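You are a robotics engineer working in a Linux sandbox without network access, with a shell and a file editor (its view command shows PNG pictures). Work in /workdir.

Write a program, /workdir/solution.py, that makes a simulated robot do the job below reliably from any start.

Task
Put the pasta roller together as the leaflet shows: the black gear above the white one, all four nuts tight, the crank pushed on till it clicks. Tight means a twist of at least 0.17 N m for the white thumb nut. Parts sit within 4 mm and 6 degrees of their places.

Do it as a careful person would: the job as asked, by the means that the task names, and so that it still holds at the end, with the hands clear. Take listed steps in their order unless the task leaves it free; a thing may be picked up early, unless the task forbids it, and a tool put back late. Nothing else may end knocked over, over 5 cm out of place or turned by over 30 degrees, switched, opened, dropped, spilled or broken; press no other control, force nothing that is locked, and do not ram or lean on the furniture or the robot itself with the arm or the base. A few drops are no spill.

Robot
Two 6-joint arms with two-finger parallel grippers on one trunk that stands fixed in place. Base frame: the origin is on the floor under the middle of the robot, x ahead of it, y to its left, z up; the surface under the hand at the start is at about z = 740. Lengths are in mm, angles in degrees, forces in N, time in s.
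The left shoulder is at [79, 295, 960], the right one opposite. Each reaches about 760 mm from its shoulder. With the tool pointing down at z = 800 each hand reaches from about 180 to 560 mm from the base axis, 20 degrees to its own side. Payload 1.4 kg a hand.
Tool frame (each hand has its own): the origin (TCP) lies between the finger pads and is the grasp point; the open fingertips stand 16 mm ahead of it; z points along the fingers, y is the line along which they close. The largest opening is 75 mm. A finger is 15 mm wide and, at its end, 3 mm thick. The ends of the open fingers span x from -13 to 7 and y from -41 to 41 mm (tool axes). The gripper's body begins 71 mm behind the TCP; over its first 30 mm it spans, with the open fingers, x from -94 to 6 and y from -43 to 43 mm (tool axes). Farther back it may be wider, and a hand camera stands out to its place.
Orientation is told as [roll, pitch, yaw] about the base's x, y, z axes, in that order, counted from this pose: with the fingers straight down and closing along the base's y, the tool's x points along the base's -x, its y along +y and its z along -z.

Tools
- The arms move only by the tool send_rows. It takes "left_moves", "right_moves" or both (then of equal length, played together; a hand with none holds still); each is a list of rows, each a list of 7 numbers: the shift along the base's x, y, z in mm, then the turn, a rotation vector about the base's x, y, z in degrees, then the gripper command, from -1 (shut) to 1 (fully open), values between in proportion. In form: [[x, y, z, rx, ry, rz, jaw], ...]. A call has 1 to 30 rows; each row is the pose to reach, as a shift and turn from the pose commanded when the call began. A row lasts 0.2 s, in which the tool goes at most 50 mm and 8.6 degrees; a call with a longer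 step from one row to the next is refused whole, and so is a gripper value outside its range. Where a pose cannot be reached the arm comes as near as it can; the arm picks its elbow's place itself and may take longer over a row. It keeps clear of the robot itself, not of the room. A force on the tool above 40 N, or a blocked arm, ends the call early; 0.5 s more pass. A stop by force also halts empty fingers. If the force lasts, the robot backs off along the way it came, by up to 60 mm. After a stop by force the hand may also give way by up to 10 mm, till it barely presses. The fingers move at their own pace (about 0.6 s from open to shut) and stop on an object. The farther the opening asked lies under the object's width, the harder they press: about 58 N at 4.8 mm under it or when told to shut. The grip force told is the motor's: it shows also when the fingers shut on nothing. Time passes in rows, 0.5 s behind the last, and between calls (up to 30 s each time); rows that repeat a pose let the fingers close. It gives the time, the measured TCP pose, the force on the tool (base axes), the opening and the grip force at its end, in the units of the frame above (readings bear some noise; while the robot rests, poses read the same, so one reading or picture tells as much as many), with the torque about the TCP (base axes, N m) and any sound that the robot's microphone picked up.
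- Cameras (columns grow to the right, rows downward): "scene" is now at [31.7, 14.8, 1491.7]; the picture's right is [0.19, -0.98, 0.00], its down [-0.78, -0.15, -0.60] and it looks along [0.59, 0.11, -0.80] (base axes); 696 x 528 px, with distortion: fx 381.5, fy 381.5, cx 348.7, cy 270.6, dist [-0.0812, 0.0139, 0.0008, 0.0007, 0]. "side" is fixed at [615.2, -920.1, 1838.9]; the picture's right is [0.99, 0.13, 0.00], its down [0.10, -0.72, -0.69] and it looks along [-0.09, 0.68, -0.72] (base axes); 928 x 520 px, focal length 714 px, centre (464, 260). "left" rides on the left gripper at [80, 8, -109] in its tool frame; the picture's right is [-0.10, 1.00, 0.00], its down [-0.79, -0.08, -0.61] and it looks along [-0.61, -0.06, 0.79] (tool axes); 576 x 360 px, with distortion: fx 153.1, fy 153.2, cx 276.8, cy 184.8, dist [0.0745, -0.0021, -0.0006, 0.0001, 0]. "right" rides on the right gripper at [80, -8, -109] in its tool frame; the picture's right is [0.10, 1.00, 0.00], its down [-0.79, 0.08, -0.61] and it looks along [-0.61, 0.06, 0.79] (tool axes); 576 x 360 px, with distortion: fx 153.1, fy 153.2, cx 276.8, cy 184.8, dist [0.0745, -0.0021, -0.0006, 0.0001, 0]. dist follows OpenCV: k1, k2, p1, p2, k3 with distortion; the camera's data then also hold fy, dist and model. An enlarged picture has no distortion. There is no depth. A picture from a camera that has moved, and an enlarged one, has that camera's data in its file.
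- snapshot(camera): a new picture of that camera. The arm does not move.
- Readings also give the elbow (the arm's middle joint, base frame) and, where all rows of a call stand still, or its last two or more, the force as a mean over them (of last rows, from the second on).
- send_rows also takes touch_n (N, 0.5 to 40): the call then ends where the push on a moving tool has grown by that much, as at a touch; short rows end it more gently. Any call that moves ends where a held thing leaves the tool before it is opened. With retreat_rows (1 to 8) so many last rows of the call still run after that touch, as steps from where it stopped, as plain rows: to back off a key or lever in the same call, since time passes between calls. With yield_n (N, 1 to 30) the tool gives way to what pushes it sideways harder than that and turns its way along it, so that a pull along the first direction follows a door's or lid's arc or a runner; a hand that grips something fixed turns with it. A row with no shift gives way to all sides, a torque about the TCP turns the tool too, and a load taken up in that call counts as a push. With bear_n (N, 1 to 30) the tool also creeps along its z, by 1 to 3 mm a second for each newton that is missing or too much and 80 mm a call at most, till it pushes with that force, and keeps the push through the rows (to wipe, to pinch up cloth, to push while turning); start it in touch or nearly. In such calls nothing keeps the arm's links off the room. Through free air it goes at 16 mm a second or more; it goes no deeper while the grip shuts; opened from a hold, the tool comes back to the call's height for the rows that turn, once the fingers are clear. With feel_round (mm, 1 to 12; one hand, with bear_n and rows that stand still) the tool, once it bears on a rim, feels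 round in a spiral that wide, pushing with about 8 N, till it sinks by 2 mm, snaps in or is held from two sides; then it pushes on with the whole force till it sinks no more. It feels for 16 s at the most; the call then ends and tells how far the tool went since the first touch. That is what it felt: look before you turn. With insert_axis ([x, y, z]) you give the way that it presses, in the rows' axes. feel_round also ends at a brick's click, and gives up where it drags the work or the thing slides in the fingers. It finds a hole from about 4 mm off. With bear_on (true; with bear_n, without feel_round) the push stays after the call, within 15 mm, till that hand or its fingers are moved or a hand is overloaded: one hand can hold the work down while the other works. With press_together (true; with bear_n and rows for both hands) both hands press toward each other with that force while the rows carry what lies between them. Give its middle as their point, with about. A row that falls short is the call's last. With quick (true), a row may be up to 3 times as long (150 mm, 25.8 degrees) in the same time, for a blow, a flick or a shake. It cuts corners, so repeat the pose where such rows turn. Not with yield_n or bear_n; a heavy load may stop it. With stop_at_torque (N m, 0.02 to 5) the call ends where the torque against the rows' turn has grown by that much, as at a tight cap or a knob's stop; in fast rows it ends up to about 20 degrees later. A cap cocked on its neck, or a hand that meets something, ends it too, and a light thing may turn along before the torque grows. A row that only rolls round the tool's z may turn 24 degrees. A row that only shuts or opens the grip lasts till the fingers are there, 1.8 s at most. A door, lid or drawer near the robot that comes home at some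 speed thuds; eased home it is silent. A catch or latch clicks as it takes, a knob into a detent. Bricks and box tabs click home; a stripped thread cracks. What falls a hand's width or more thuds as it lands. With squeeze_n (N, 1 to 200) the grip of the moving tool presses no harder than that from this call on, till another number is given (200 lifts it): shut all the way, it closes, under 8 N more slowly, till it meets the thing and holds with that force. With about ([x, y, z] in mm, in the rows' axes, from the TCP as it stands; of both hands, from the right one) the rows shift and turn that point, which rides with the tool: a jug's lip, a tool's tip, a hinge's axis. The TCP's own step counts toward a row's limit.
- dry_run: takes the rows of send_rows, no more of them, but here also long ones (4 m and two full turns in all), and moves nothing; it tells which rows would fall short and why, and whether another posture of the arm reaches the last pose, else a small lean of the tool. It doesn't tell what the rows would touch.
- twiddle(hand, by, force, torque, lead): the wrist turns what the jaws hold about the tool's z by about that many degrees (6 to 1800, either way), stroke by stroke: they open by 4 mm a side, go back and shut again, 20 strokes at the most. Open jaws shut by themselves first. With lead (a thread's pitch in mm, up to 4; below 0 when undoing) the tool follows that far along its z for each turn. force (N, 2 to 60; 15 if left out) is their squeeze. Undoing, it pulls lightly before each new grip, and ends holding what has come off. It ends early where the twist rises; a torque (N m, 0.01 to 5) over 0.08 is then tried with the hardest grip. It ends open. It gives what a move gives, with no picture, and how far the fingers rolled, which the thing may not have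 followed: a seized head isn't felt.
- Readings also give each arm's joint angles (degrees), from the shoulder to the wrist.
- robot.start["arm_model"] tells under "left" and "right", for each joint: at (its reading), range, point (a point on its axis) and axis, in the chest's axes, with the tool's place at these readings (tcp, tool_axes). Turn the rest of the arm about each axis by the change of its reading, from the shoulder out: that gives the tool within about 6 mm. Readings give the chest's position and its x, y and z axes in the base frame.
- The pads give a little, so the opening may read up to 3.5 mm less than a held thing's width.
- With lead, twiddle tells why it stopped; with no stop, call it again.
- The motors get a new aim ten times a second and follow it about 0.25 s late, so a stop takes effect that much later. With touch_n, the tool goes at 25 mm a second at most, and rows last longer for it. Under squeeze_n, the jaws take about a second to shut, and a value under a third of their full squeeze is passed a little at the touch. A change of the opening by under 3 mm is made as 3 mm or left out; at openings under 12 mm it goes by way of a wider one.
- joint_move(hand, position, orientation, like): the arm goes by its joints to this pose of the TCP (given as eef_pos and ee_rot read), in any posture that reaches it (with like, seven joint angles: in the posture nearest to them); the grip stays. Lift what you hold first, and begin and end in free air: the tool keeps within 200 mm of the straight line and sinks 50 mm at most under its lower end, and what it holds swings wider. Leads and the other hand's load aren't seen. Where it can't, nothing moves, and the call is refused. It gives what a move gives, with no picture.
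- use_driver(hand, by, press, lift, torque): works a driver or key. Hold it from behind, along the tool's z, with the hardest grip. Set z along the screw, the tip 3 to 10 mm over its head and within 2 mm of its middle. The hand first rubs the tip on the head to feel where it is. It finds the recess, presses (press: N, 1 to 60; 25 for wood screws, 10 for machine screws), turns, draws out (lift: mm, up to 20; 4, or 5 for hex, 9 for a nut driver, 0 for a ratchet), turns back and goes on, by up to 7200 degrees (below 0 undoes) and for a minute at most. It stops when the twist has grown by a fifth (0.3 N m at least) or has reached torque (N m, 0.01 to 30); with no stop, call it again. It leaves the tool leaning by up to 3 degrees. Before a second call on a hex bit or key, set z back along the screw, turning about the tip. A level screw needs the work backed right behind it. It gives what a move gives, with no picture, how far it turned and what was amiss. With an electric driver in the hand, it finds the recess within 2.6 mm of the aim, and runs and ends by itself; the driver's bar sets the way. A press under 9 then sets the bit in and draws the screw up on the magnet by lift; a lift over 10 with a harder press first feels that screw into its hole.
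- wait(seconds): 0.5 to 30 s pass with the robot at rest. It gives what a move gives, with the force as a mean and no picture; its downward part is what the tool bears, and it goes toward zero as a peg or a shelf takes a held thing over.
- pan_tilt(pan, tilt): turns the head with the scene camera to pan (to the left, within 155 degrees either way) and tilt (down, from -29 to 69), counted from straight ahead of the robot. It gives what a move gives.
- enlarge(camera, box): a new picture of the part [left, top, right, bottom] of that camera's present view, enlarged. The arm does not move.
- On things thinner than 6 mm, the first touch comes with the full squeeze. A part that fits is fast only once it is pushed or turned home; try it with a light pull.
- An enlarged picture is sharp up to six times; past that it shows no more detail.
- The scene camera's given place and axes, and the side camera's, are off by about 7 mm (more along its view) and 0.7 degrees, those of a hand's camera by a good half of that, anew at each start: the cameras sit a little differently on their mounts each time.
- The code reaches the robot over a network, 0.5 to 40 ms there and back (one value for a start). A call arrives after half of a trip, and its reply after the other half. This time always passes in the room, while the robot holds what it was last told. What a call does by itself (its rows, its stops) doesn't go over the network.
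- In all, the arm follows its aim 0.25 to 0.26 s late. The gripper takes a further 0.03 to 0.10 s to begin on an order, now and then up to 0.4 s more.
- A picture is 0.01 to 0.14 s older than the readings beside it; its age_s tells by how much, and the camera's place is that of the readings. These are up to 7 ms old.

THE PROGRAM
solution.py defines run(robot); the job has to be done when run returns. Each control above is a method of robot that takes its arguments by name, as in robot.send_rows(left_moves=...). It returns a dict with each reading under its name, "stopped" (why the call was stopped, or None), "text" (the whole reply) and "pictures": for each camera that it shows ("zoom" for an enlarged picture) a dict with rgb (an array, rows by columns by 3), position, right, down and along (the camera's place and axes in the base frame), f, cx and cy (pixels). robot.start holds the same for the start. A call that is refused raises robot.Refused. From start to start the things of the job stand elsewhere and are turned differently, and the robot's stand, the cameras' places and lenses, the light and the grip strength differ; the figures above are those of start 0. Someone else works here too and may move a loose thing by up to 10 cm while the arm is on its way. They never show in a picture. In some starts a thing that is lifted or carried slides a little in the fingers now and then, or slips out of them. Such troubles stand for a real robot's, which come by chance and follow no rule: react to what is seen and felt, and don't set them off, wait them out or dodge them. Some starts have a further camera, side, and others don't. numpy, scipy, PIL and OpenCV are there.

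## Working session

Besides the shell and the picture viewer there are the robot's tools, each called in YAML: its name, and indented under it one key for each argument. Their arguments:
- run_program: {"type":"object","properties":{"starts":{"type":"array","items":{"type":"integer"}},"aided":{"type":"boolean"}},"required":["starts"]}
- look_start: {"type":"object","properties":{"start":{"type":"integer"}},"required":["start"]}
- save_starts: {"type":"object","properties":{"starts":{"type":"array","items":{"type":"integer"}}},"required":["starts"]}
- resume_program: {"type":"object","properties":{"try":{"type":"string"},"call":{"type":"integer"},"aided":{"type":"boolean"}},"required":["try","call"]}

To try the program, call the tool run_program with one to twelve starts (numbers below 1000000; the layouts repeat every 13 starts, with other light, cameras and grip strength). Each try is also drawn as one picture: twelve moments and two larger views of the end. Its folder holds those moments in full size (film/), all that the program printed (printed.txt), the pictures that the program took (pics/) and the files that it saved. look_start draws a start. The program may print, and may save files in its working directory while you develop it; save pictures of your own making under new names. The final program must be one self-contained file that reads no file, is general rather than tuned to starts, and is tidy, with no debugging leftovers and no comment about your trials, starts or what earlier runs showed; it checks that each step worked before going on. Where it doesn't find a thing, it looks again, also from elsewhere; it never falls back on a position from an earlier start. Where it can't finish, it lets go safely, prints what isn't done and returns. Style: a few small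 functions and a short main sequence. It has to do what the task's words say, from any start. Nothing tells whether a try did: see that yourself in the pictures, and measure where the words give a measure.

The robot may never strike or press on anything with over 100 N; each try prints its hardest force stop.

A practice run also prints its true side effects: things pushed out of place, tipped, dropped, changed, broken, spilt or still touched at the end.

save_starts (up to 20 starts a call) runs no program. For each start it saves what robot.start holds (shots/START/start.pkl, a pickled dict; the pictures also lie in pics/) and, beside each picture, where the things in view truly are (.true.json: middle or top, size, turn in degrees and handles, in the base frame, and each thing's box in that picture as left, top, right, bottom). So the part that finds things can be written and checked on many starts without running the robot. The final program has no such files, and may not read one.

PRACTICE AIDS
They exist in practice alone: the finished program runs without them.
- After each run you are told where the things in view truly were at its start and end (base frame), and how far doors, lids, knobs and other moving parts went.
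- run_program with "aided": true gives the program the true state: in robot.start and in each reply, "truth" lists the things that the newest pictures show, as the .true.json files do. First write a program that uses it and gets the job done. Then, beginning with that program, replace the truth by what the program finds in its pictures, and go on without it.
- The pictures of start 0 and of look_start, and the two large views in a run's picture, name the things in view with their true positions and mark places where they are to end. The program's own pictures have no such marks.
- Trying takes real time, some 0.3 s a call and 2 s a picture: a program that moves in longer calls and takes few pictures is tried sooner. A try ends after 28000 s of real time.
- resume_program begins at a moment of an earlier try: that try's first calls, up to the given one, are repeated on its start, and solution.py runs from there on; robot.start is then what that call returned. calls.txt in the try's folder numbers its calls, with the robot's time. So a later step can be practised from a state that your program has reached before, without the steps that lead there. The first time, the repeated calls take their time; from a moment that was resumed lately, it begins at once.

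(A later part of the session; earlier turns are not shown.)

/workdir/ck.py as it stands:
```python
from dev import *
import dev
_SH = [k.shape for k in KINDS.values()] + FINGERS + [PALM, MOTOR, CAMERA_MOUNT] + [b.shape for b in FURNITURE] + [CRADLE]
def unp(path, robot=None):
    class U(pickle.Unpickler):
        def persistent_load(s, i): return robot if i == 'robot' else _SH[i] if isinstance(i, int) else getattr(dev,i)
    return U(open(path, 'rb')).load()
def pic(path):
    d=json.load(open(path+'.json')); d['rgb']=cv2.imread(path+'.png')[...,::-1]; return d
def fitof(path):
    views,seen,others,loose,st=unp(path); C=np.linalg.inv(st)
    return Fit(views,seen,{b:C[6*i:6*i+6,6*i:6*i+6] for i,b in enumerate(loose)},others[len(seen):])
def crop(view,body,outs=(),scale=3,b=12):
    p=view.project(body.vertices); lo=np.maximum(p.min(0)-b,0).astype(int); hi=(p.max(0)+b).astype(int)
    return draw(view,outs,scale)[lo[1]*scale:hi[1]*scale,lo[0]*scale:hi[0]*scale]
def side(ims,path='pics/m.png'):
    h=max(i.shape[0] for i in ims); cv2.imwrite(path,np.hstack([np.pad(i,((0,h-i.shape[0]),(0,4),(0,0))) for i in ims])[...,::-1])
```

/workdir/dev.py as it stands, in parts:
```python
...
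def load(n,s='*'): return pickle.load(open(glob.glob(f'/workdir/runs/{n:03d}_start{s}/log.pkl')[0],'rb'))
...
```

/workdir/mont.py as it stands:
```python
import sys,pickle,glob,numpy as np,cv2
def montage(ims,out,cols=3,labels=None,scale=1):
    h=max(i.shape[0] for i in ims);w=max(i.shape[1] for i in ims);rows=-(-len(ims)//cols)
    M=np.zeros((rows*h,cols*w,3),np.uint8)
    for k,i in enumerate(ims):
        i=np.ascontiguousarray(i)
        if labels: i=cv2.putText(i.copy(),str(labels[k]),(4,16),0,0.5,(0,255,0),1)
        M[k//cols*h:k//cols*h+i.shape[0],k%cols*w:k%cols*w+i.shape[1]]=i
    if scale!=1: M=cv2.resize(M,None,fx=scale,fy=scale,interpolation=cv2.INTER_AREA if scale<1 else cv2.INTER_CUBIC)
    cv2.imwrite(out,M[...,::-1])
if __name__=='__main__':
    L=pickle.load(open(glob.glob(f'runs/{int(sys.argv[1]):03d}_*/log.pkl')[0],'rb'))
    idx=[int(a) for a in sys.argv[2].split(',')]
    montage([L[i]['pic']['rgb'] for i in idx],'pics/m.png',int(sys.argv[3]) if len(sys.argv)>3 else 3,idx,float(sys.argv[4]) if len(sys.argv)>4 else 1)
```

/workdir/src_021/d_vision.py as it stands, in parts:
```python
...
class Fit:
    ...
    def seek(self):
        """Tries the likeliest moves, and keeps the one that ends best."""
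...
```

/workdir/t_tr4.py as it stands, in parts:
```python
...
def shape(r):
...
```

```bash
cd /workdir && ./lg 22 47 28 125 'found (mat|nut|bri|feed|tray|white|black|crank)' | cut -c1-190
```

```text
28 73s go l 13 [542 401 964] err [0.3 -0.4 -1.8] w 74.9 F [-4 -2 -2] M -0.05
30 74s fit left mat f273 score 0.78/0.74 [-1.38 1.54 5 0.29 -0.2 0.23] [1.4 2.34 0.02 -0 -0 -0.26]
31 78s go l 15 [415 227 931] err [-1 0.6 0.6] w 74.9 F [3 -1 1] M 0.04
33 79s fit left mat f269 score 0.92/0.80 [-0.9 2.33 1.5 -0.19 0.08 -0.12] [1.17 0.09 0.01 0 -0 0.1]
33 79s CK 1
33 79s STEP 1
33 79s plan frame [494 126 808] 'left' 16 [-80  -28.25 77.93] [0  0.1  -0.99] 'q' [-13. 56. 59. 59. -1. -19] 'to' [375. 97. 740] [-24. 21. 119. 35. 4. 39] cost 17
34 82s go l 9 [505 214 913] err [-1.5 0.4 -0.8] w 33.7 F [-4 1 -0] M 0.01
36 83s fit left frame f279 score 0.86/0.86 [-0.36 -0.48 -0.54 -0.12 0.01 0] [-0.34 -0.03 -0 0 -0 -0.14]
37 85s go l 10 [514 209 818] err [-2.9 -0.1 -0.5] w 33.7 F [0 1 0] M 0.01
38 86s grip l 0 15.8 58.3
39 92s go l 26 [324 166 817] err [-10.3 3.9 1.5] w 15.8 F [15 8 -3] M 0.72
42 98s go l 7 [314 170 903] err [1.5 0.6 0.3] w 22.8 F [-1 0 -1] M 0.0
45 99s fit left frame f272 score 0.84/0.84 [0.19 3.74 0.09 -0.01 -0.02 0.27]
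45 99s fit left frame f272 score 0.87/0.87 [-0.02 0.21 0.97 0.02 -0.08 -0.01] [-0.43 0.05 0 -0 0 0.01]
45 99s plan frame [379 110 809] 'left' 16 [80. -27. 78] [0. 0. -1] 'q' [-36. 47. 76. 56. 0. 56] 'to' [329. 87. 740] [-46. 39. 90. 50. 0. 48] cost 5
46 104s go l 18 [383 25 908] err [-1.3 0.5 -1.7] w 33.0 F [3 -2 2] M -0.01
48 105s fit left frame f275 score 0.86/0.86 [-0.37 0.7 0.95 -0.31 0.07 -0.02] [0.49 -0.41 0 0 -0 0.02]
49 108s go l 11 [383 25 818] err [-1.4 -1.2 -1.3] w 33.0 F [-3 3 1] M 0.01
50 109s grip l 0 15.8 57.8
51 112s go l 10 [302 6 816] err [7.6 3.2 1.2] w 15.8 F [20 6 -2] M -0.27
54 117s go l 7 [316 12 907] err [-0.3 -0.2 0] w 22.8 F [-0 0 -2] M -0.05
57 118s fit left frame f275 score 0.86/0.86 [-0.19 1.67 0 -0.01 0.01 0.09]
57 118s fit left frame f275 score 0.86/0.86 [0.04 -0.06 -0.24 0.12 -0.06 0] [0.28 0.12 -0 -0 0 0.05]
57 118s CK 2
57 118s STEP 5
57 118s plan block [433 -87 765] 'left' 23 [0  4.88 32.96] [0  -0.41 -0.91] 'q' [-49. 62. 55. 45. 18. 48] 'to' [341. 173. 786] [-28. 11. 134. 13. 12. 28] cost 37
58 123s go l 18 [412 -87 818] err [-1.9 0.8 -2.7] w 41.9 F [1 -1 2] M 0.0
60 124s fit left block f504 score 0.64/0.68 [2.16 1.33 1.22 -0.02 0.03 0.26] [0.45 0.76 -0 -0 -0 -0.1]
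61 127s go l 8 [427 -86 781] err [-2.7 1.6 -4.5] w 41.9 F [-5 6 0] M 0.02
62 129s go l 8 [429 -88 784] err [-2.2 -0.3 -2.3] w 41.9 F [-3 3 1] M 0.02
63 130s grip l 0 22.8 58.5
64 136s go l 25 [338 172 904] err [-1 1.3 -1.8] w 22.8 F [0 -1 1] M 0.04
66 137s fit left frame f388 score 0.88/0.88 [0.89 -0.52 0.74 0.03 0.06 -0.1] [-0.3 0.28 0 0 0 -0.17]
66 137s GAP [-0.44 -2.05 11.47] [-0.63 0.19 0.38]
66 137s fit left block f388 score 0.63/0.63 [-0.09 -0.23 -0.03 -0.59 0.16 -0.07]
66 137s fit left block f388 score 0.63/0.63 [-0.09 -0.33 -0.06 -0.96 0.14 -0.06]
67 139s go l 6 [338 173 894] err [-1.7 1.6 -2] w 22.8 F [0 -0 1] M 0.05
67 139s GAP [-1.89 -2.04 3.02] [-0.76 0.37 -0.22]
68 141s go l 8 [340 172 894] err [-1.3 1 -3] w 22.8 F [-0 1 1] M -0.02
68 141s GAP [-0.06 -0.44 2.01] [-0.65 0.2 0.15]
69 143s go l 6 [340 172 886] err [-1.5 0.9 -1.5] w 22.8 F [1 1 -1] M -0.01
69 143s GAP [-0.01 -0.51 -4.55] [-0.85 0.29 0.19]
70 145s go l 10 [340 172 821] err [-3.4 1.9 -0] w 22.8 F [0 -0 5] M 0.03
70 145s GAP [-1.19 -2.2 -68.86] [-0.74 0.4 0.12]
73 149s go l 4 [326 174 849] err [-0.3 1.1 -0.8] w 29.7 F [-1 3 -2] M -0.07
74 152s go l 16 [339 125 920] err [-2.1 0.6 -1.2] w 29.7 F [1 0 1] M -0.06
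76 154s fit left frame f365 score 0.86/0.78 [0.01 0.2 -0.11 0.11 0.14 -0.03] [0.1 0.03 -0 0 0 0.03]
76 154s fit left block f365 score 0.54/0.54 [-1.33 -1.08 2.77 1.66 -7.1 1.32]
76 154s CONFIRM block 0.54 42 [-1.33 -1.08 2.77 1.66 -7.1 1.32] True
76 154s SETBACK the block does not sit in its place
79 158s go l 12 [203 454 1012] err [0.4 -0.1 -2.4] w 29.7 F [1 0 -0] M -0.01
82 162s go r 4 [211 -462 1011] err [-0.5 0.4 -1.1] w 74.9 F [-2 -0 -1] M 0.02
88 162s found block
88 162s found block
99 162s found block [748 43 757 0 -0 91 59]
100 162s found block [749 45 754 1 -127 -127 54]
100 162s plan block [434 -153 765] 'right' 23 [0. 0. 22] [0. 0. -1] 'q' [19. 52. 79. 52. -1. -23] 'to' [302. -92. 740] [38. 37. 108. 37. -1. -13] cost 0
101 230s go r 17 [434 -152 815] err [-1.6 -0.5 -1.6] w 41.9 F [-1 1 1] M -0.01
103 231s fit right block f512 score 0.74/0.67 [0.15 -0.98 1.32 -0.12 -0.34 0.27] [-0.23 -0.27 -0.01 -0 0 -0.1]
104 234s go r 8 [435 -153 770] err [-0.4 -0 0.8] w 41.9 F [0 -0 1] M 0.0
105 234s grip r 0 22.8 58.2
106 239s go r 20 [301 -92 776] err [-2.3 0.2 1] w 22.8 F [1 1 0] M -0.01
107 241s go r 6 [301 -92 760] err [-3.2 -0.4 0.9] w 22.8 F [-3 -1 5] M -0.03
110 244s go r 5 [297 -92 802] err [-0.6 -2 -0.9] w 29.7 F [0 1 -2] M -0.03
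112 245s fit right block f506 score 0.66/0.66 [-0.95 0.89 -0.01 -0 -0 -0.07]
112 245s fit right block f506 score 0.70/0.72 [-0.16 0.04 -0.96 0.17 0.26 0.1] [-0.02 -0.51 -0 -0 0 -0.07]
112 245s plan block [298 -93 757] 'left' 23 [0. 0. 30] [0. 0. -1] 'q' [-65. 53. 75. 50. 0. -86] 'to' [342. 173. 786] [-22. 28. 109. 42. 0. 23] cost 3
113 250s go r 17 [211 -462 1012] err [-1.3 -1.3 -1] w 29.7 F [0 0 -1] M 0.04
114 256s go l 26 [298 -93 805] err [-2.6 -0 -2] w 41.9 F [0 0 2] M 0.04
116 257s fit left block f508 score 0.73/0.73 [0.17 -2.46 0.62 -0.06 0.2 0.07] [0.04 -0.48 0 0 -0 0.17]
117 259s go l 7 [298 -93 770] err [-1.3 2.7 -2.4] w 41.9 F [-1 -1 2] M -0.01
118 261s go l 8 [299 -95 772] err [0.1 2.8 -2] w 41.9 F [-0 -0 1] M -0.03
119 262s grip l 0 22.8 58.0
121 271s go l 34 [341 174 899] err [-0.2 0.6 -0.7] w 22.8 F [1 -0 1] M -0.04
123 272s fit left frame f370 score 0.87/0.87 [-0.79 -0.06 0.42 -0.03 -0.19 -0.05] [-0.02 -0.31 0 -0 -0 -0.02]
123 272s GAP [-1.1 0.98 13.18] [0.08 -0.02 0.12]
123 272s fit left block f370 score 0.69/0.69 [0.19 1.02 0.42 0.18 -0.39 0.03]
123 272s fit left block f370 score 0.69/0.69 [0.2 1.09 0.32 0.17 -0.38 0.01]
124 274s go l 7 [340 173 890] err [0.3 1.1 0.5] w 22.8 F [1 0 0] M -0.03
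124 274s GAP [-0.96 0.4 5.54] [0.05 -0.2 0.21]
125 275s go l 5 [340 173 882] err [0.9 0.7 0.1] w 22.8 F [-1 0 1] M -0.02
125 275s GAP [0.05 0.64 -2.85] [-0.06 -0.2 0.11]
```

```bash
cd /workdir && cat vm.py; python - <<'E'
from ck import *
f=fitof('runs/022_start47/v/76_block.pkl'); b=f.seen[0]; v=f.views[0]
ims=[crop(v,b,[],4,40),crop(v,b,f.outlines,4,40)]
f.seek(); ims.append(crop(v,b,f.outlines,4,40))
p=pickle.load(open('runs/022_start47/v/scene0100.pic','rb')); ims.append(np.asarray(p['rgb'])[:,100:600])
side(ims)
E
```

```text
import sys,glob,cv2
from mont import montage
# vm.py run start:call,call start:call ... [cols]
ims=[];L=[];cols=3;sc=1
for a in sys.argv[2:]:
    if a[0]=='x': sc=float(a[1:]); continue
    if ':' not in a: cols=int(a); continue
    s,c=a.split(':'); d='runs/%03d_start%s/v/'%(int(sys.argv[1]),s)
    al=sorted(int(f.split('/')[-1][:-4]) for f in glob.glob(d+'*.jpg'))
    for k in (al if not c else c.split(',')):
        k=int(k); k=al[k] if k<0 else min(al,key=lambda x:abs(x-k))
        ims.append(cv2.imread(d+'%d.jpg'%k)[...,::-1]); L.append(f'{s}:{k}')
montage(ims,'pics/m.png',cols,L,sc)
```

View /workdir/pics/m.png

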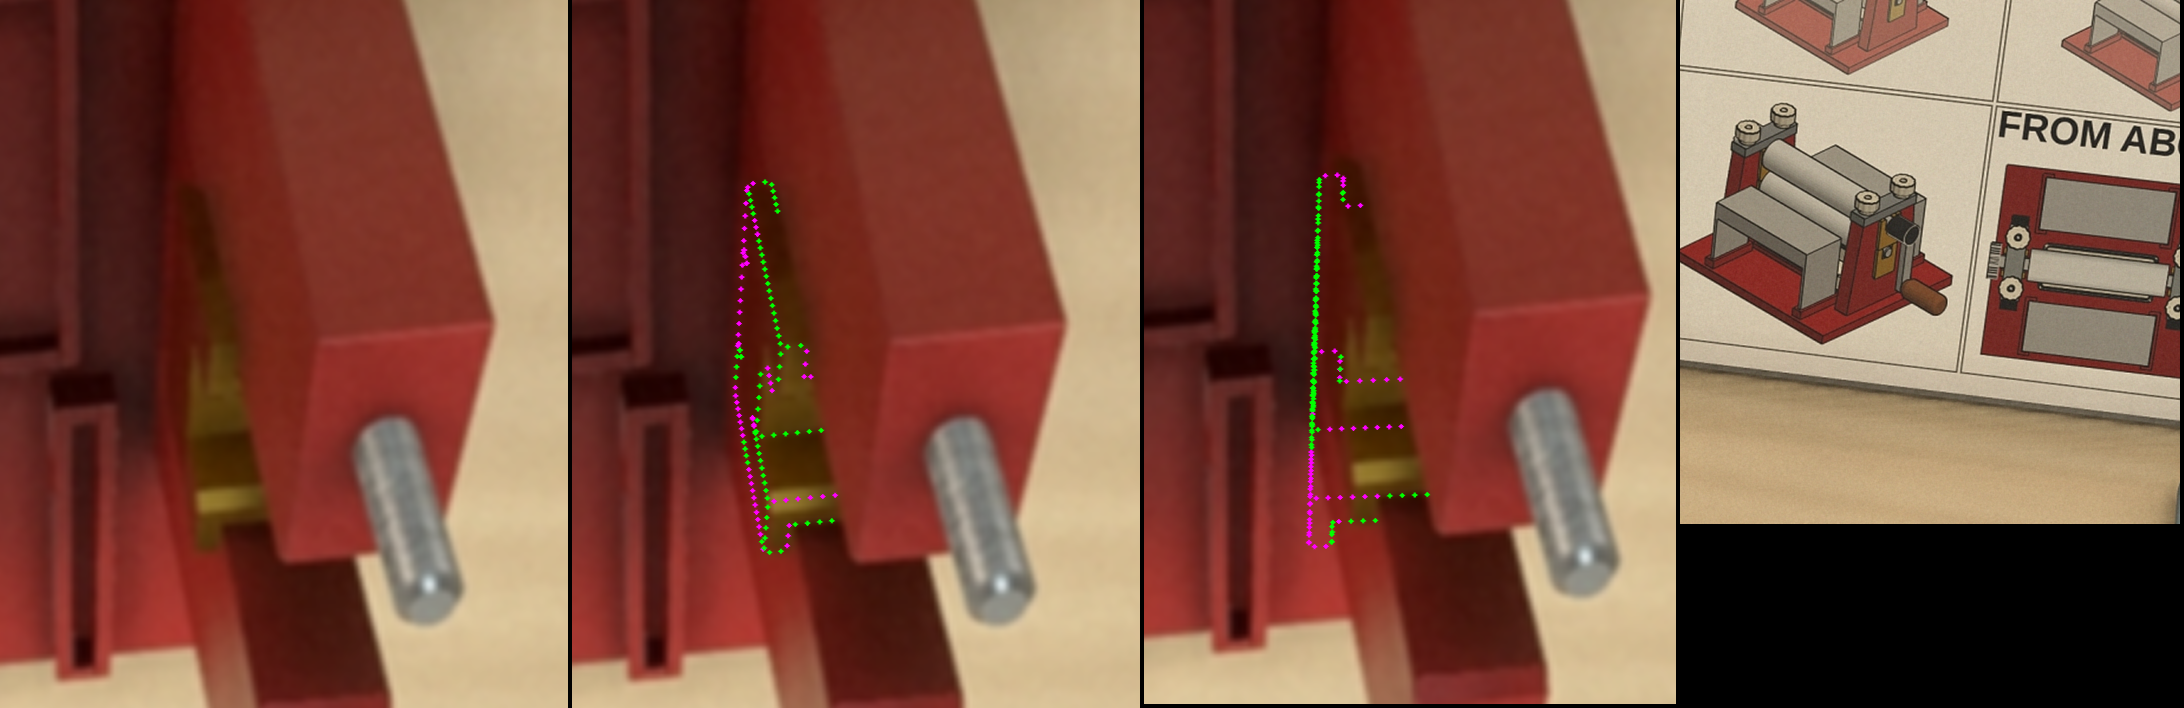

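```bash
cd /workdir && ./lg 22 40 226 345 'found (mat|nut|bri|feed|tray|white|black|crank)|found block$|GAP| go ' | cut -c1-170; python - <<'E'
from ck import *
import glob
ims=[]
for s in (40,44):
    f=sorted(glob.glob(f'runs/022_start{s}/film/*')); print(f[-4:])
E
```

```text
226 466s DROP block False [455 -80 804] [0.48 -0.52 0.71]
227 467s grip r 28.7 28.8 0.1
229 469s grip r 0 0.0 44.1
229 469s SETBACK forced drop
241 479s found block [449 -48 754 -104 38 105 69]
242 479s found block [445 -48 760 -104 38 104 74]
245 529s fit right block f501 score 0.70/0.62 [0.79 -0.03 -1.65 0.04 0.01 0.1] [-0.72 0.22 0 0.28 -0.08 -0.17]
251 540s fit right block f482 score 0.20/0.20 [-4.43 -14.22 9.94 -0.56 1.3 0.54]
251 540s fit right block f482 score 0.19/0.41 [-0.27 0.81 -0.51 0.06 0.04 0.07] [-0.73 -0.12 0.78 0.24 0.07 0.43]
251 540s SETBACK the block does not show where it was
263 550s found block [436 -37 754 66 70 69 71]
264 550s found block [437 -37 753 66 70 72 65]
267 588s fit right block f470 score 0.62/0.69 [0.18 0.66 -0.79 0.1 -0.08 0.11] [0.83 0.01 -0.01 0 -0.21 -0.01]
273 599s fit right block f442 score 0.63/0.63 [1.21 0.17 -3.67 0 -0.26 -0.01]
273 599s fit right block f442 score 0.63/0.66 [-0.24 -0.96 0.13 0.08 -0.04 0.15] [-0.83 -0 0.23 0 -0.15 -0.01]
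276 607s fit right block f474 score 0.61/0.68 [-0.54 0.05 -0.04 0.07 -0.02 0.08] [-0.08 0 0.09 -0 0.22 0.01]
282 617s fit right block f442 score 0.35/0.35 [-0.63 -0.03 0.85 -0.09 18.12 0.75]
282 617s fit right block f442 score 0.35/0.54 [0.43 -0.29 -0.23 -0.01 0.02 0.02] [-0.12 0.02 -0.41 0 -0.01 -0]
282 617s SETBACK the block does not show where it was
305 627s found block [750 -3 757 -0 -0 0 57]
306 627s found block [776 -7 754 90 -0 -0 57]
306 627s SETBACK the block is out of reach
318 698s found block [824 -1 757 128 126 -0 70]
319 698s found block [823 -2 757 -128 -127 0 57]
319 698s SETBACK the block is out of reach
331 734s found block [824 -1 757 128 126 -0 70]
332 734s found block [832 -8 754 90 -0 -0 57]
332 734s SETBACK the block is out of reach
344 769s found block [823 -1 757 -128 -126 0 69]
345 769s found block [823 -2 757 -128 -127 0 57]
345 769s SETBACK the block is out of reach
['runs/022_start40/film/08_423s.png', 'runs/022_start40/film/09_536s.png', 'runs/022_start40/film/10_693s.png', 'runs/022_start40/film/11_855s.png']
['runs/022_start44/film/08_470s.png', 'runs/022_start44/film/09_589s.png', 'runs/022_start44/film/10_852s.png', 'runs/022_start44/film/11_980s.png']
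```

```bash
cd /workdir && ./lg 22 40 242 283 'found|GAP|fit' | cut -c1-190; grep -E "^(242|264|273) .* plan" runs/022_start40/log.txt | cut -c1-100 >/dev/null; python vm.py 22 40:245,251,273,282 4 x0.7; python - <<'E'
import cv2,numpy as np
a=cv2.imread('/workdir/pics/m.png'); b=cv2.imread('/workdir/start0/pics/000_scene.png')
b=np.pad(b,((0,0),(0,a.shape[1]-b.shape[1]),(0,0))); cv2.imwrite('/workdir/pics/m.png',np.vstack([a,b[:400]]))
E
```

```text
243 528s go r 19 [456 -34 792] err [-2.6 0.1 -0.6] w 19.0 F [-4 -2 1] M -0.04
246 532s go r 9 [462 -27 767] err [1.2 5.1 1.7] w 19.0 F [4 3 -0] M 0.04
247 534s go r 8 [461 -30 766] err [4 6.2 6.2] w 19.0 F [-2 0 3] M -0.03
248 536s go r 8 [459 -32 763] err [3.8 7.1 5.1] w 19.0 F [2 1 1] M 0.06
249 539s go r 10 [462 -27 786] err [-2.5 0.8 -3.5] w 19.0 F [-6 -5 1] M 0.01
251 540s SETBACK the block does not show where it was
254 543s go l 3 [222 454 1012] err [-0.6 0.1 0] w 29.8 F [3 2 0] M 0.01
257 550s go r 20 [200 -473 1011] err [0.8 1.7 0.8] w 19.0 F [2 -0 0] M 0.02
265 587s go r 19 [459 -36 782] err [-3.3 0 3.8] w 13.0 F [1 0 6] M 0.02
268 591s go r 8 [469 -35 757] err [-1.2 -2.5 9.5] w 13.1 F [3 2 8] M -0.01
269 593s go r 7 [470 -32 754] err [-2.2 -4.3 12.5] w 13.1 F [3 1 9] M 0.0
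270 595s go r 8 [471 -31 751] err [-2.4 -4.5 15.5] w 13.1 F [3 1 9] M -0.04
271 598s go r 13 [469 -35 775] err [-1.8 -0.9 -4.1] w 13.0 F [-6 -3 1] M 0.0
274 606s go r 18 [455 -35 782] err [-3.5 -1.6 4.5] w 13.1 F [4 3 7] M -0.01
277 609s go r 8 [465 -35 757] err [0.2 -2.3 9.4] w 13.1 F [4 2 8] M -0.01
278 611s go r 7 [465 -33 754] err [-0.1 -3.3 12.4] w 13.1 F [-0 -1 8] M -0.02
279 613s go r 7 [465 -32 751] err [0.7 -0 7.8] w 13.0 F [6 4 8] M -0.03
280 616s go r 12 [465 -35 775] err [-0.7 -1.6 -4.2] w 13.0 F [-5 -2 0] M -0.03
282 617s SETBACK the block does not show where it was
```

View /workdir/pics/m.png

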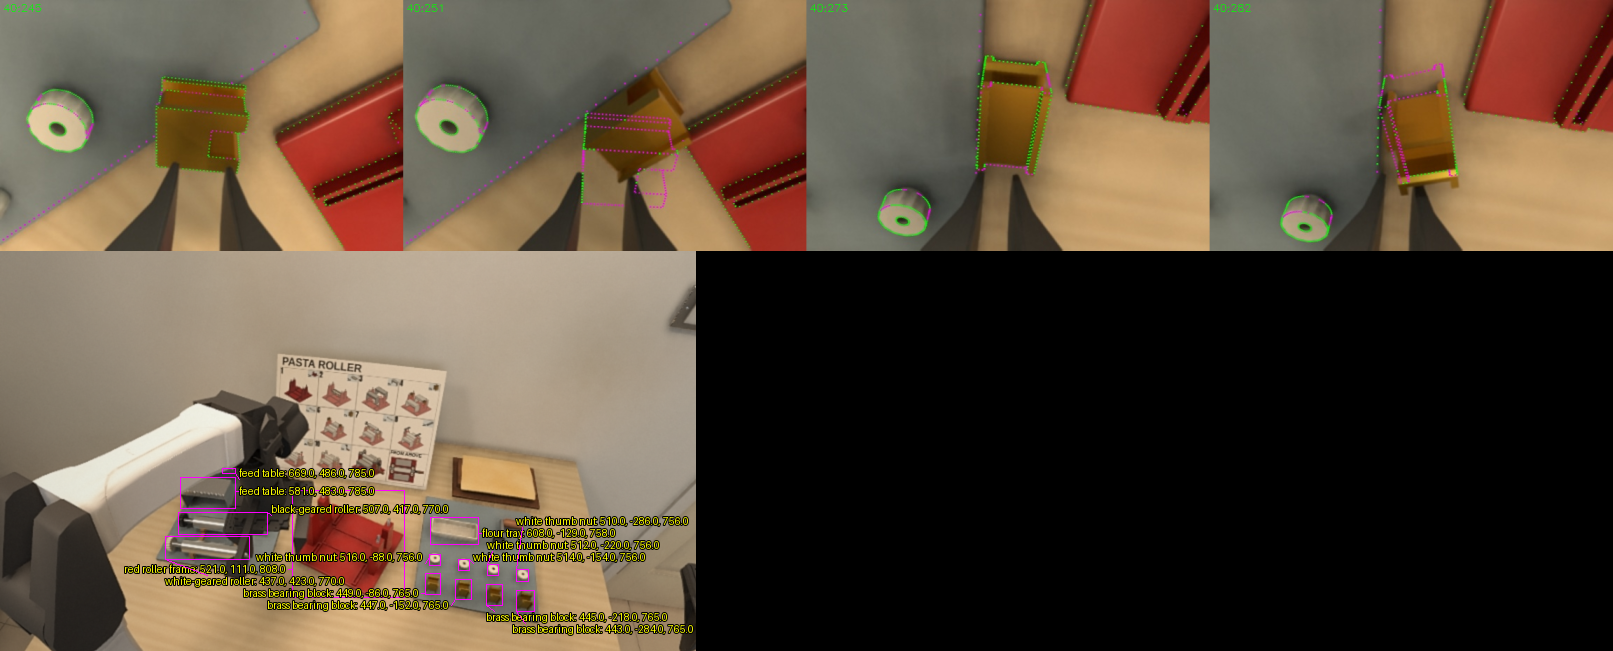

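```bash
cd /workdir && X='found [a-z ]*$|GAP| go |grip|TEXT'; ./lg 22 42 138 185 "$X" | cut -c1-200 | awk '!(/fit/ && $1==p){print} {p=$1}' | cut -c1-170;  echo ...; ./lg 22 42 607 660 "$X" | awk '!(/fit/ && $1==p){print} {p=$1}' | cut -c1-180; echo ...;  ./lg 22 42 968 995 "$X" | cut -c1-180; echo; ./lg 22 43 243 290 "$X" | awk '!(/fit/ && $1==p){print} {p=$1}'| cut -c1-180
```

```text
138 262s DROP bridge False [570 309 796] [0.5 -0.01 0.87]
141 266s SETBACK forced drop
153 276s found bridge [577 306 757 4 90 -4 84]
154 276s found bridge [577 306 757 -125 6 125 83]
157 298s fit left bridge f575 score 0.64/0.59 [-1.43 -0.47 0.56 -0.13 0.09 0.09] [0 -2.78 0.27 -0.13 0 -0]
161 305s fit left bridge f565 score 0.65/0.65 [0.03 1.01 4.88 -0.13 0 -0]
164 318s fit left bridge f581 score 0.66/0.57 [-0.01 -0.56 0.04 0.05 0.02 -0.01] [-0 0.03 0.08 0.01 0 -0]
168 324s fit left bridge f570 score 0.74/0.74 [-0 0.85 6.46 -0.1 0 -0]
171 338s fit left bridge f581 score 0.69/0.59 [-0 -0.62 -0.04 0.07 0.04 0.02] [0 0 -0.21 -0.02 0 -0]
175 344s fit left bridge f570 score 0.73/0.73 [0 1.34 6.51 -0.04 0 0]
178 359s fit left bridge f586 score 0.73/0.62 [-1.1 0.03 -0.13 0.11 0.06 -0.06] [0 0.07 -1.06 0 0 -0]
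182 365s fit left bridge f576 score 0.81/0.81 [-0 0.26 5.25 -0.15 0 0]
185 380s fit left bridge f586 score 0.73/0.61 [-0.68 -0.29 -0.05 0.05 0.04 0.02] [-0.01 -0.02 -0.85 -0.03 0 -0]
...
607 1386s DROP nut True [350 -12 899] [0 0 1]
610 1389s SETBACK forced drop
623 1399s found nut [394 -75 750 -3 -23 -0 69]
624 1399s found nut [391 -76 752 172 -1 38 64]
627 1425s fit right nut f591 score 0.57/0.53 [0.46 -3.44 -0.66 -0.48 0.39 0.18] [-0.7 0.63 -4.98 4.5 4.8 -3.87]
633 1435s fit right nut f580 score 0.66/0.66 [-1.86 1.52 1.35 -1.31 -0.45 2.33]
636 1442s fit right nut f589 score 0.67/0.47 [0.61 -0.97 -0.99 0 -0.02 0.17] [-0.47 -0.48 -1.33 0.07 -0.58 -0.05]
642 1452s fit right nut f580 score 0.67/0.67 [-0.15 0.91 0.13 0.14 -1.03 -0.17]
645 1459s fit right nut f587 score 0.66/0.49 [0.36 -0.95 -0.59 0.03 -0.1 0.06] [-0.3 -0.19 -0.15 -0.25 -0.36 0.19]
651 1469s fit right nut f579 score 0.66/0.66 [0.12 0.28 0.12 0.16 -0.19 -0.28]
654 1476s fit right nut f588 score 0.63/0.46 [0.45 -0.43 -0.36 -0.02 -0.07 0.06] [-0.4 -0.25 0.13 -0.04 -0.5 0.03]
660 1486s fit right nut f576 score 0.65/0.65 [-0.4 0.86 -0.64 0.08 -1.03 -0.06]
...
968 2277s fit left nut f572 score 0.86/0.86 [-3.38 0 -1.28 0 -3.34 -0]
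968 2277s fit left nut f572 score 0.88/0.88 [0.04 -0 0.32 0.04 -0 -0.01] [-0.18 0 0 0 0.02 0]
968 2277s SETBACK no way to take the nut
982 2286s found nut [836 13 752 0 -127 -127 60]
983 2286s found nut [810 -10 752 1 127 127 78]
986 2323s fit right nut f618 score 0.70/0.74 [-0.44 0.58 -0.76 -0.04 -0.1 0.06] [-0.47 0.05 -0 -0 0 -0.4]
986 2323s WAYUP 0.73*72 0.16*73
989 2327s fit right nut f624 score 0.72/0.69 [-0.41 0.42 1.04 0.11 -0.2 -0.14] [0.16 0.14 0 -0 -0 0.15]
989 2327s WAYUP 0.73*72 0.14*73
989 2327s plan nut [514 -216 756] 'right' 23.5 [0  0  21.5] [0. 0. -1] 'q' [17. 56. 70. 51. -2. 78] 'to' [351. 1. 871] [43. 41. 68. 68. -0. -42] cost 4
992 2331s fit right nut f597 score 0.01/0.39 [-0.6 -1.28 -0.57 0.12 -0.02 0] [-0.71 -0.88 -0.01 -0 -0 0.01]
992 2331s SETBACK the nut does not show where it was

243 456s DROP nut True [316 -9 902] [-0.01 0 1]
246 460s SETBACK forced drop
258 469s found nut [334 -264 748 -180 -0 0 80]
259 469s found nut [334 -264 748 -180 -0 0 66]
259 469s plan nut [334 -264 748] 'left' 23.5 [0  -13.78 -1.41] [0  0.74 0.67] 'q' [-59. 65. 67. 5. -23. -20] 'to' [320. 392. 752] [-11. 39. 134. 18. 40. -74] cost 67
262 492s fit left nut f631 score 0.65/0.72 [2.17 0.64 0.72 -0.03 -0.07 0.02] [-1.4 -0.68 0 0 -0 0.22]
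272 510s fit left nut f624 score 0.64/0.64 [-0.79 -0 -0.05 0 -1.4 0]
275 531s fit left nut f584 score 0.84/0.84 [0.27 -0.4 3.12 0.39 -0.02 -0.07] [-0.25 -0 0.76 0 0.02 0]
279 537s fit left nut f569 score 0.69/0.69 [-4.27 -0 -0.46 -0 -2.63 0]
282 556s fit left nut f584 score 0.89/0.89 [0.09 -0.06 0.55 -0.02 0.01 0] [0.2 -0 0.19 -0 -0.81 -0]
286 561s fit left nut f569 score 0.67/0.67 [-1.28 -0.01 0.18 -0 -4.04 -0]
289 581s fit left nut f583 score 0.85/0.85 [0.08 -0.06 0.78 0.02 0.01 -0] [0.04 -0 0.13 0 -0.46 -0]
```

```bash
cd /workdir && X='found [a-z ]*$|GAP| go |TEXT'; ./lg 22 44 129 310 "$X" | awk '!(/fit/ && $1==p){print} {p=$1}' | sed -e 's/score \([^ ]*\) .*/\1/' | cut -c1-180
```

```text
129 255s DROP feed table True [406 74 816] [-0 -0.01 1]
130 257s grip l 55.7 55.6 0.2
132 259s grip l 0 0.0 40.4
132 259s SETBACK forced drop
138 269s grip r 10.0 10.1 0.0
157 270s found feed table [737 -46 777 -0 4 176 55]
158 270s found feed table [818 -8 765 1 -127 -127 51]
158 270s plan feed table [675 473 785] 'left' 50 [-25. 0. 66] [0.19 -0.41 -0.89] 'q' [8. 68. 45. 39. 9. -103] 'to' [320. 400. 740] [13. 43. 94. 60. 22. 19] cost 89
161 336s fit left feed table f285 0.60/0.66
165 344s grip l 0 51.8 52.3
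173 358s fit left feed table f288 0.61/0.61
173 358s plan feed table [322 400 777] 'left' 50 [25. 0. 66] [-0. 0. -1] 'q' [21. 19. 126. 34. 2. 6] 'to' [398. 82. 754] [-36. 38. 91. 49. 2. -55] cost 2
176 363s fit left feed table f319 0.74/0.75
178 367s grip l 0 49.3 52.3
182 376s fit left frame f291 0.80/0.80
188 389s fit left frame f293 0.76/0.75
194 402s fit left frame f293 0.76/0.76
200 415s fit left frame f293 0.76/0.75
200 415s SETBACK the feed table does not show in the hand
210 430s fit left feed table f317 0.24/0.24
210 430s SETBACK the feed table does not show where it was
224 438s found feed table [354 416 775 2 -5 23 67]
225 438s found feed table [351 412 779 1 -4 23 66]
225 438s plan feed table [351 412 779] 'left' 50 [-25. 0. 66] [-0. 0. -1] 'q' [21. 21. 122. 31. 2. 4] 'to' [398. 82. 754] [-36. 38. 92. 49. 1. -55] cost 3
228 475s fit left feed table f319 0.69/0.70
230 479s grip l 0 49.3 52.8
234 488s fit left frame f290 0.81/0.80
240 501s fit left frame f287 0.79/0.78
240 501s SETBACK the feed table does not show in the hand
250 516s fit left feed table f324 0.37/0.37
273 523s found feed table [413 70 789 -0 -0 85 76]
274 523s found feed table [413 69 789 -0 -0 85 81]
274 523s plan feed table [413 69 789] 'left' 50 [25. 0. 78] [-0. 0. -1] 'q' [-36. 40. 85. 53. 1. -57] 'to' [398. 82. 754] [-36. 37. 91. 51. 1. -55] cost 7
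277 590s fit left feed table f317 0.78/0.72
280 596s grip l 0 49.7 51.7
283 602s fit left frame f298 0.79/0.79
293 616s fit left frame f326 0.79/0.73
293 616s CONFIRM feed table 0.70 3 [-1.1 1 -1.19 1.12 0.07 -0.04] False
293 616s CK 4
293 616s STEP 4
294 623s SETBACK the feed table is out of reach
307 629s found feed table [845 -29 765 69 -69 -69 60]
308 629s found feed table [855 4 777 0 -0 1 57]
308 629s SETBACK the feed table is out of reach
```

```bash
cd /workdir && ./lg 22 42 154 170 'found|fit' | cut -c1-150; ./lg 22 43 272 282 'found|fit' | cut -c1-150; ./lg 22 42 989 993 'found|fit' | cut -c1-150; ./lg 22 44 200 210 'found|fit|GAP' | cut -c1-150; python vm.py 22 42:161,627,989,992 43:272 44:210 3 x0.8
```

```text
155 297s go l 17 [584 305 792] err [-1.8 -1.8 -4] w 40.0 F [-2 1 2] M 0.05
158 301s go l 8 [594 307 767] err [-1.5 0.1 -0.9] w 40.0 F [-3 -1 4] M 0.01
159 304s go l 14 [579 309 785] err [-1.7 -0.5 -4.7] w 40.0 F [-8 1 1] M 0.01
162 317s go l 16 [564 310 792] err [-1.6 -0.6 -3.1] w 40.0 F [-1 0 1] M 0.02
165 321s go l 8 [574 309 767] err [-2 0.3 -0.4] w 40.0 F [2 -0 4] M -0.04
166 324s go l 12 [574 309 785] err [-1.9 -0.4 -4.2] w 40.0 F [-7 0 0] M -0.02
169 337s go l 17 [558 310 792] err [-1.5 0.3 -3] w 40.0 F [-0 -2 1] M 0.0
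273 530s go l 24 [334 400 784] err [-1.8 -0.4 -1.3] w 8.0 F [0 0 2] M 0.01
276 534s go l 8 [344 401 759] err [-1.3 -0.9 -1.1] w 8.0 F [0 1 1] M 0.0
277 536s go l 9 [344 401 777] err [-0.3 -0.2 -0.4] w 8.0 F [-0 1 -1] M -0.01
280 555s go l 15 [329 401 784] err [-1.7 -0.4 -1] w 8.0 F [-0 -1 1] M -0.02
989 2327s WAYUP 0.73*72 0.14*73
989 2327s plan nut [514 -216 756] 'right' 23.5 [0  0  21.5] [0. 0. -1] 'q' [17. 56. 70. 51. -2. 78] 'to' [351. 1. 871] [43. 41. 68. 68. -0. -42] cost 
990 2330s go r 10 [514 -216 800] err [-4.4 -1.2 -9.1] w 41.9 F [-1 -0 2] M 0.01
992 2331s SETBACK the nut does not show where it was
200 415s SETBACK the feed table does not show in the hand
204 424s go l 31 [299 390 824] err [-3.1 -0.5 -0.2] w 49.3 F [1 0 1] M -0.05
205 426s go l 7 [298 390 809] err [-4.9 -1.3 8.4] w 49.3 F [-2 0 12] M 0.04
208 429s go l 4 [293 389 849] err [-0.7 -0.4 -0.8] w 56.3 F [-2 0 -2] M 0.03
210 430s SETBACK the feed table does not show where it was
```

View /workdir/pics/m.png

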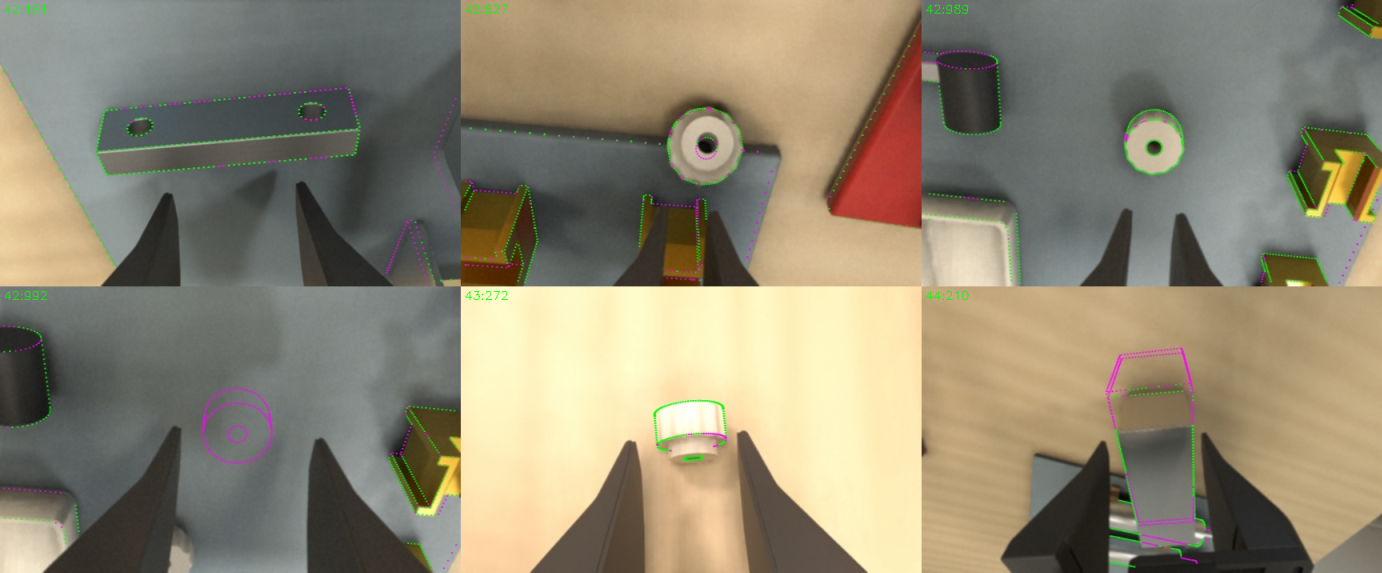

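```bash
cd /workdir && W=230 ./lg 22 47 1064 1108 'found|fit|GAP' | cut -c1-230; grep -h CONFIRM runs/02[012]_*/log.txt | grep True; for s in 40 41 42 43; do grep -A40 DROP runs/022_start$s/log.txt | grep -E "DROP|found [a-z]* \[" | sed -e 's/  */ /g' | cut -c1-100 | awk '/DROP/{n=0} {n++; if(n==1||n==3) printf "%s ", $0; if(n==3) print ""}'; done
```

```text
1064 2218s go r 19 [213 -463 1009] err [-2.5 -0.7 -0.1] w 18.5 F [1 1 -2] M -0.05
1064 2218s CK 9
1064 2218s STEP 9
1065 2228s go r 19 [236 -130 783] err [-2.4 0.3 -1.7] w 18.5 F [0 1 2] M 0.0
1068 2231s go r 8 [243 -122 758] err [-1.6 -0.8 -0.7] w 18.5 F [-0 -1 5] M 0.01
1069 2232s TEXT send_rows right hand out of reach approached as far as the arm can: row 3 row 3: the arm would meet the robot's body; short by 4.0 mm and 0.0 degrees
1070 2233s SETBACK a pose was out of reach
1073 2236s go l 3 [208 456 1010] err [-0.3 0.6 1.2] w 38.3 F [1 1 0] M 0.0
1075 2241s go r 18 [213 -463 1009] err [-0.2 -0.5 1.9] w 18.5 F [0 1 -2] M -0.04
1084 2283s go r 19 [234 -133 783] err [-1.4 0.1 -0.2] w 18.5 F [0 0 2] M -0.01
1087 2286s go r 8 [241 -124 758] err [-1.2 -0.5 2] w 18.5 F [0 -1 2] M 0.07
1088 2288s go r 8 [242 -124 757] err [-4.1 -2.9 0.9] w 18.5 F [-1 -1 4] M 0.02
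1089 2290s go r 8 [244 -122 757] err [-1.4 -1.7 2.3] w 18.5 F [1 0 2] M 0.04
1090 2293s go r 9 [241 -124 776] err [-0.3 -1.3 4.4] w 18.5 F [-0 -1 -3] M 0.06
1093 2302s go r 16 [232 -134 783] err [-1.1 -0.2 2.4] w 18.5 F [0 1 3] M -0.08
1096 2305s go r 8 [240 -126 758] err [-0.9 -1.6 0.7] w 18.5 F [-2 -1 2] M 0.0
1097 2306s TEXT send_rows right hand out of reach approached as far as the arm can: row 4 row 4: the arm would meet the robot's body; short by 4.0 mm and 0.0 degrees
1097 2306s SETBACK a pose was out of reach
1100 2309s go l 3 [208 456 1010] err [1 0.8 0.2] w 38.3 F [1 1 2] M -0.03
1102 2311s TEXT send_rows right hand out of reach approached as far as the arm can: row 1 row 1: the arm would meet the robot's body; short by 10.0 mm and 0.0 degrees
1102 2311s SETBACK a pose was out of reach
1105 2314s go l 4 [208 456 1010] err [-0.3 -1.5 0.2] w 38.3 F [1 2 4] M -0.03
1107 2316s TEXT send_rows stopped in row 2 right hand: the force on the tool passed its limit at 55 N the readings are from after the stop; the commanded pose is now the measured one
1107 2316s SETBACK stopped in row 2 right hand: the force on the tool passed its limit at 55 N the readings are from after the stop; the commanded pose is now the measured one
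235 462s CONFIRM block 0.72 14 [ 0.06 -0.77  1.11 -3.25  5.27 -0.4 ] True
76 154s CONFIRM block 0.54 42 [-1.33 -1.08  2.77  1.66 -7.1   1.32] True
76 153s DROP block False [435. -83. 809.] [ 0. -0.71 0.71] 93 167s found block [455. -83. 765. 0. -0. 92. 72.] 
131 270s DROP block False [ 437. -211. 797.] [ 0.5 -0.49 0.72] 148 282s found block [ 442. -206. 765. 0. -0. 85. 75.] 
171 355s DROP block True [288. -96. 774.] [ 0. -0. 1.] 188 367s found block [ 287. -100. 757. -0. -0. 90. 77.] 
226 466s DROP block False [455. -80. 804.] [ 0.48 -0.52 0.71] 242 479s found block [ 445. -48. 760. -104. 38. 104. 74.] 
84 175s DROP block False [449. -87. 803.] [ 0.01 -0.49 0.87] 101 188s found block [460. -90. 765. 0. -0. 90. 76.] 
129 270s DROP block False [ 442. -230. 796.] [-0.49 0. 0.87] 147 284s found block [ 443. -232. 765. -0. -0. 95. 79.] 
181 371s DROP block False [ 444. -290. 795.] [ 0.36 -0.33 0.87] 198 383s found block [ 452. -276. 765. -0. -0. 81. 75.] 
236 481s DROP block False [461. -91. 791.] [ 0. -0.51 0.86] 252 493s found block [474. -87. 765. 0. -0. 106. 77.] 
90 179s DROP bridge False [563. 314. 786.] [0.35 0.36 0.87] 107 193s found bridge [562. 312. 753. 0. -0. -1. 85.] 
138 262s DROP bridge False [570. 309. 796.] [ 0.5 -0.01 0.87] 154 276s found bridge [ 577. 306. 757. -125. 6. 125. 83.] 
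489 1169s DROP nut False [505. -89. 789.] [ 0.49 -0.5 0.71] 506 1182s found nut [ 504. -103. 756. -0. 0. 0. 75.] 
546 1277s DROP nut False [ 506. -215. 798.] [ 0.7 -0. 0.71] 563 1290s found nut [ 509. -217. 756. -0. 0. -0. 70.] 
607 1386s DROP nut True [350. -12. 899.] [0. 0. 1.] 624 1399s found nut [391. -76. 752. 172. -1. 38. 64.] 
142 284s DROP bridge False [599. 342. 776.] [-0.7 -0. 0.71] 158 297s found bridge [606. 342. 753. 0. -0. 0. 87.] 
196 376s DROP nut False [ 489. -275. 782.] [-0.24 0.24 0.94] 212 389s found nut [ 488. -272. 756. -0. 0. -0. 69.] 
243 456s DROP nut True [316. -9. 902.] [-0.01 0. 1. ] 259 469s found nut [ 334. -264. 748. -180. -0. 0. 66.] 
```

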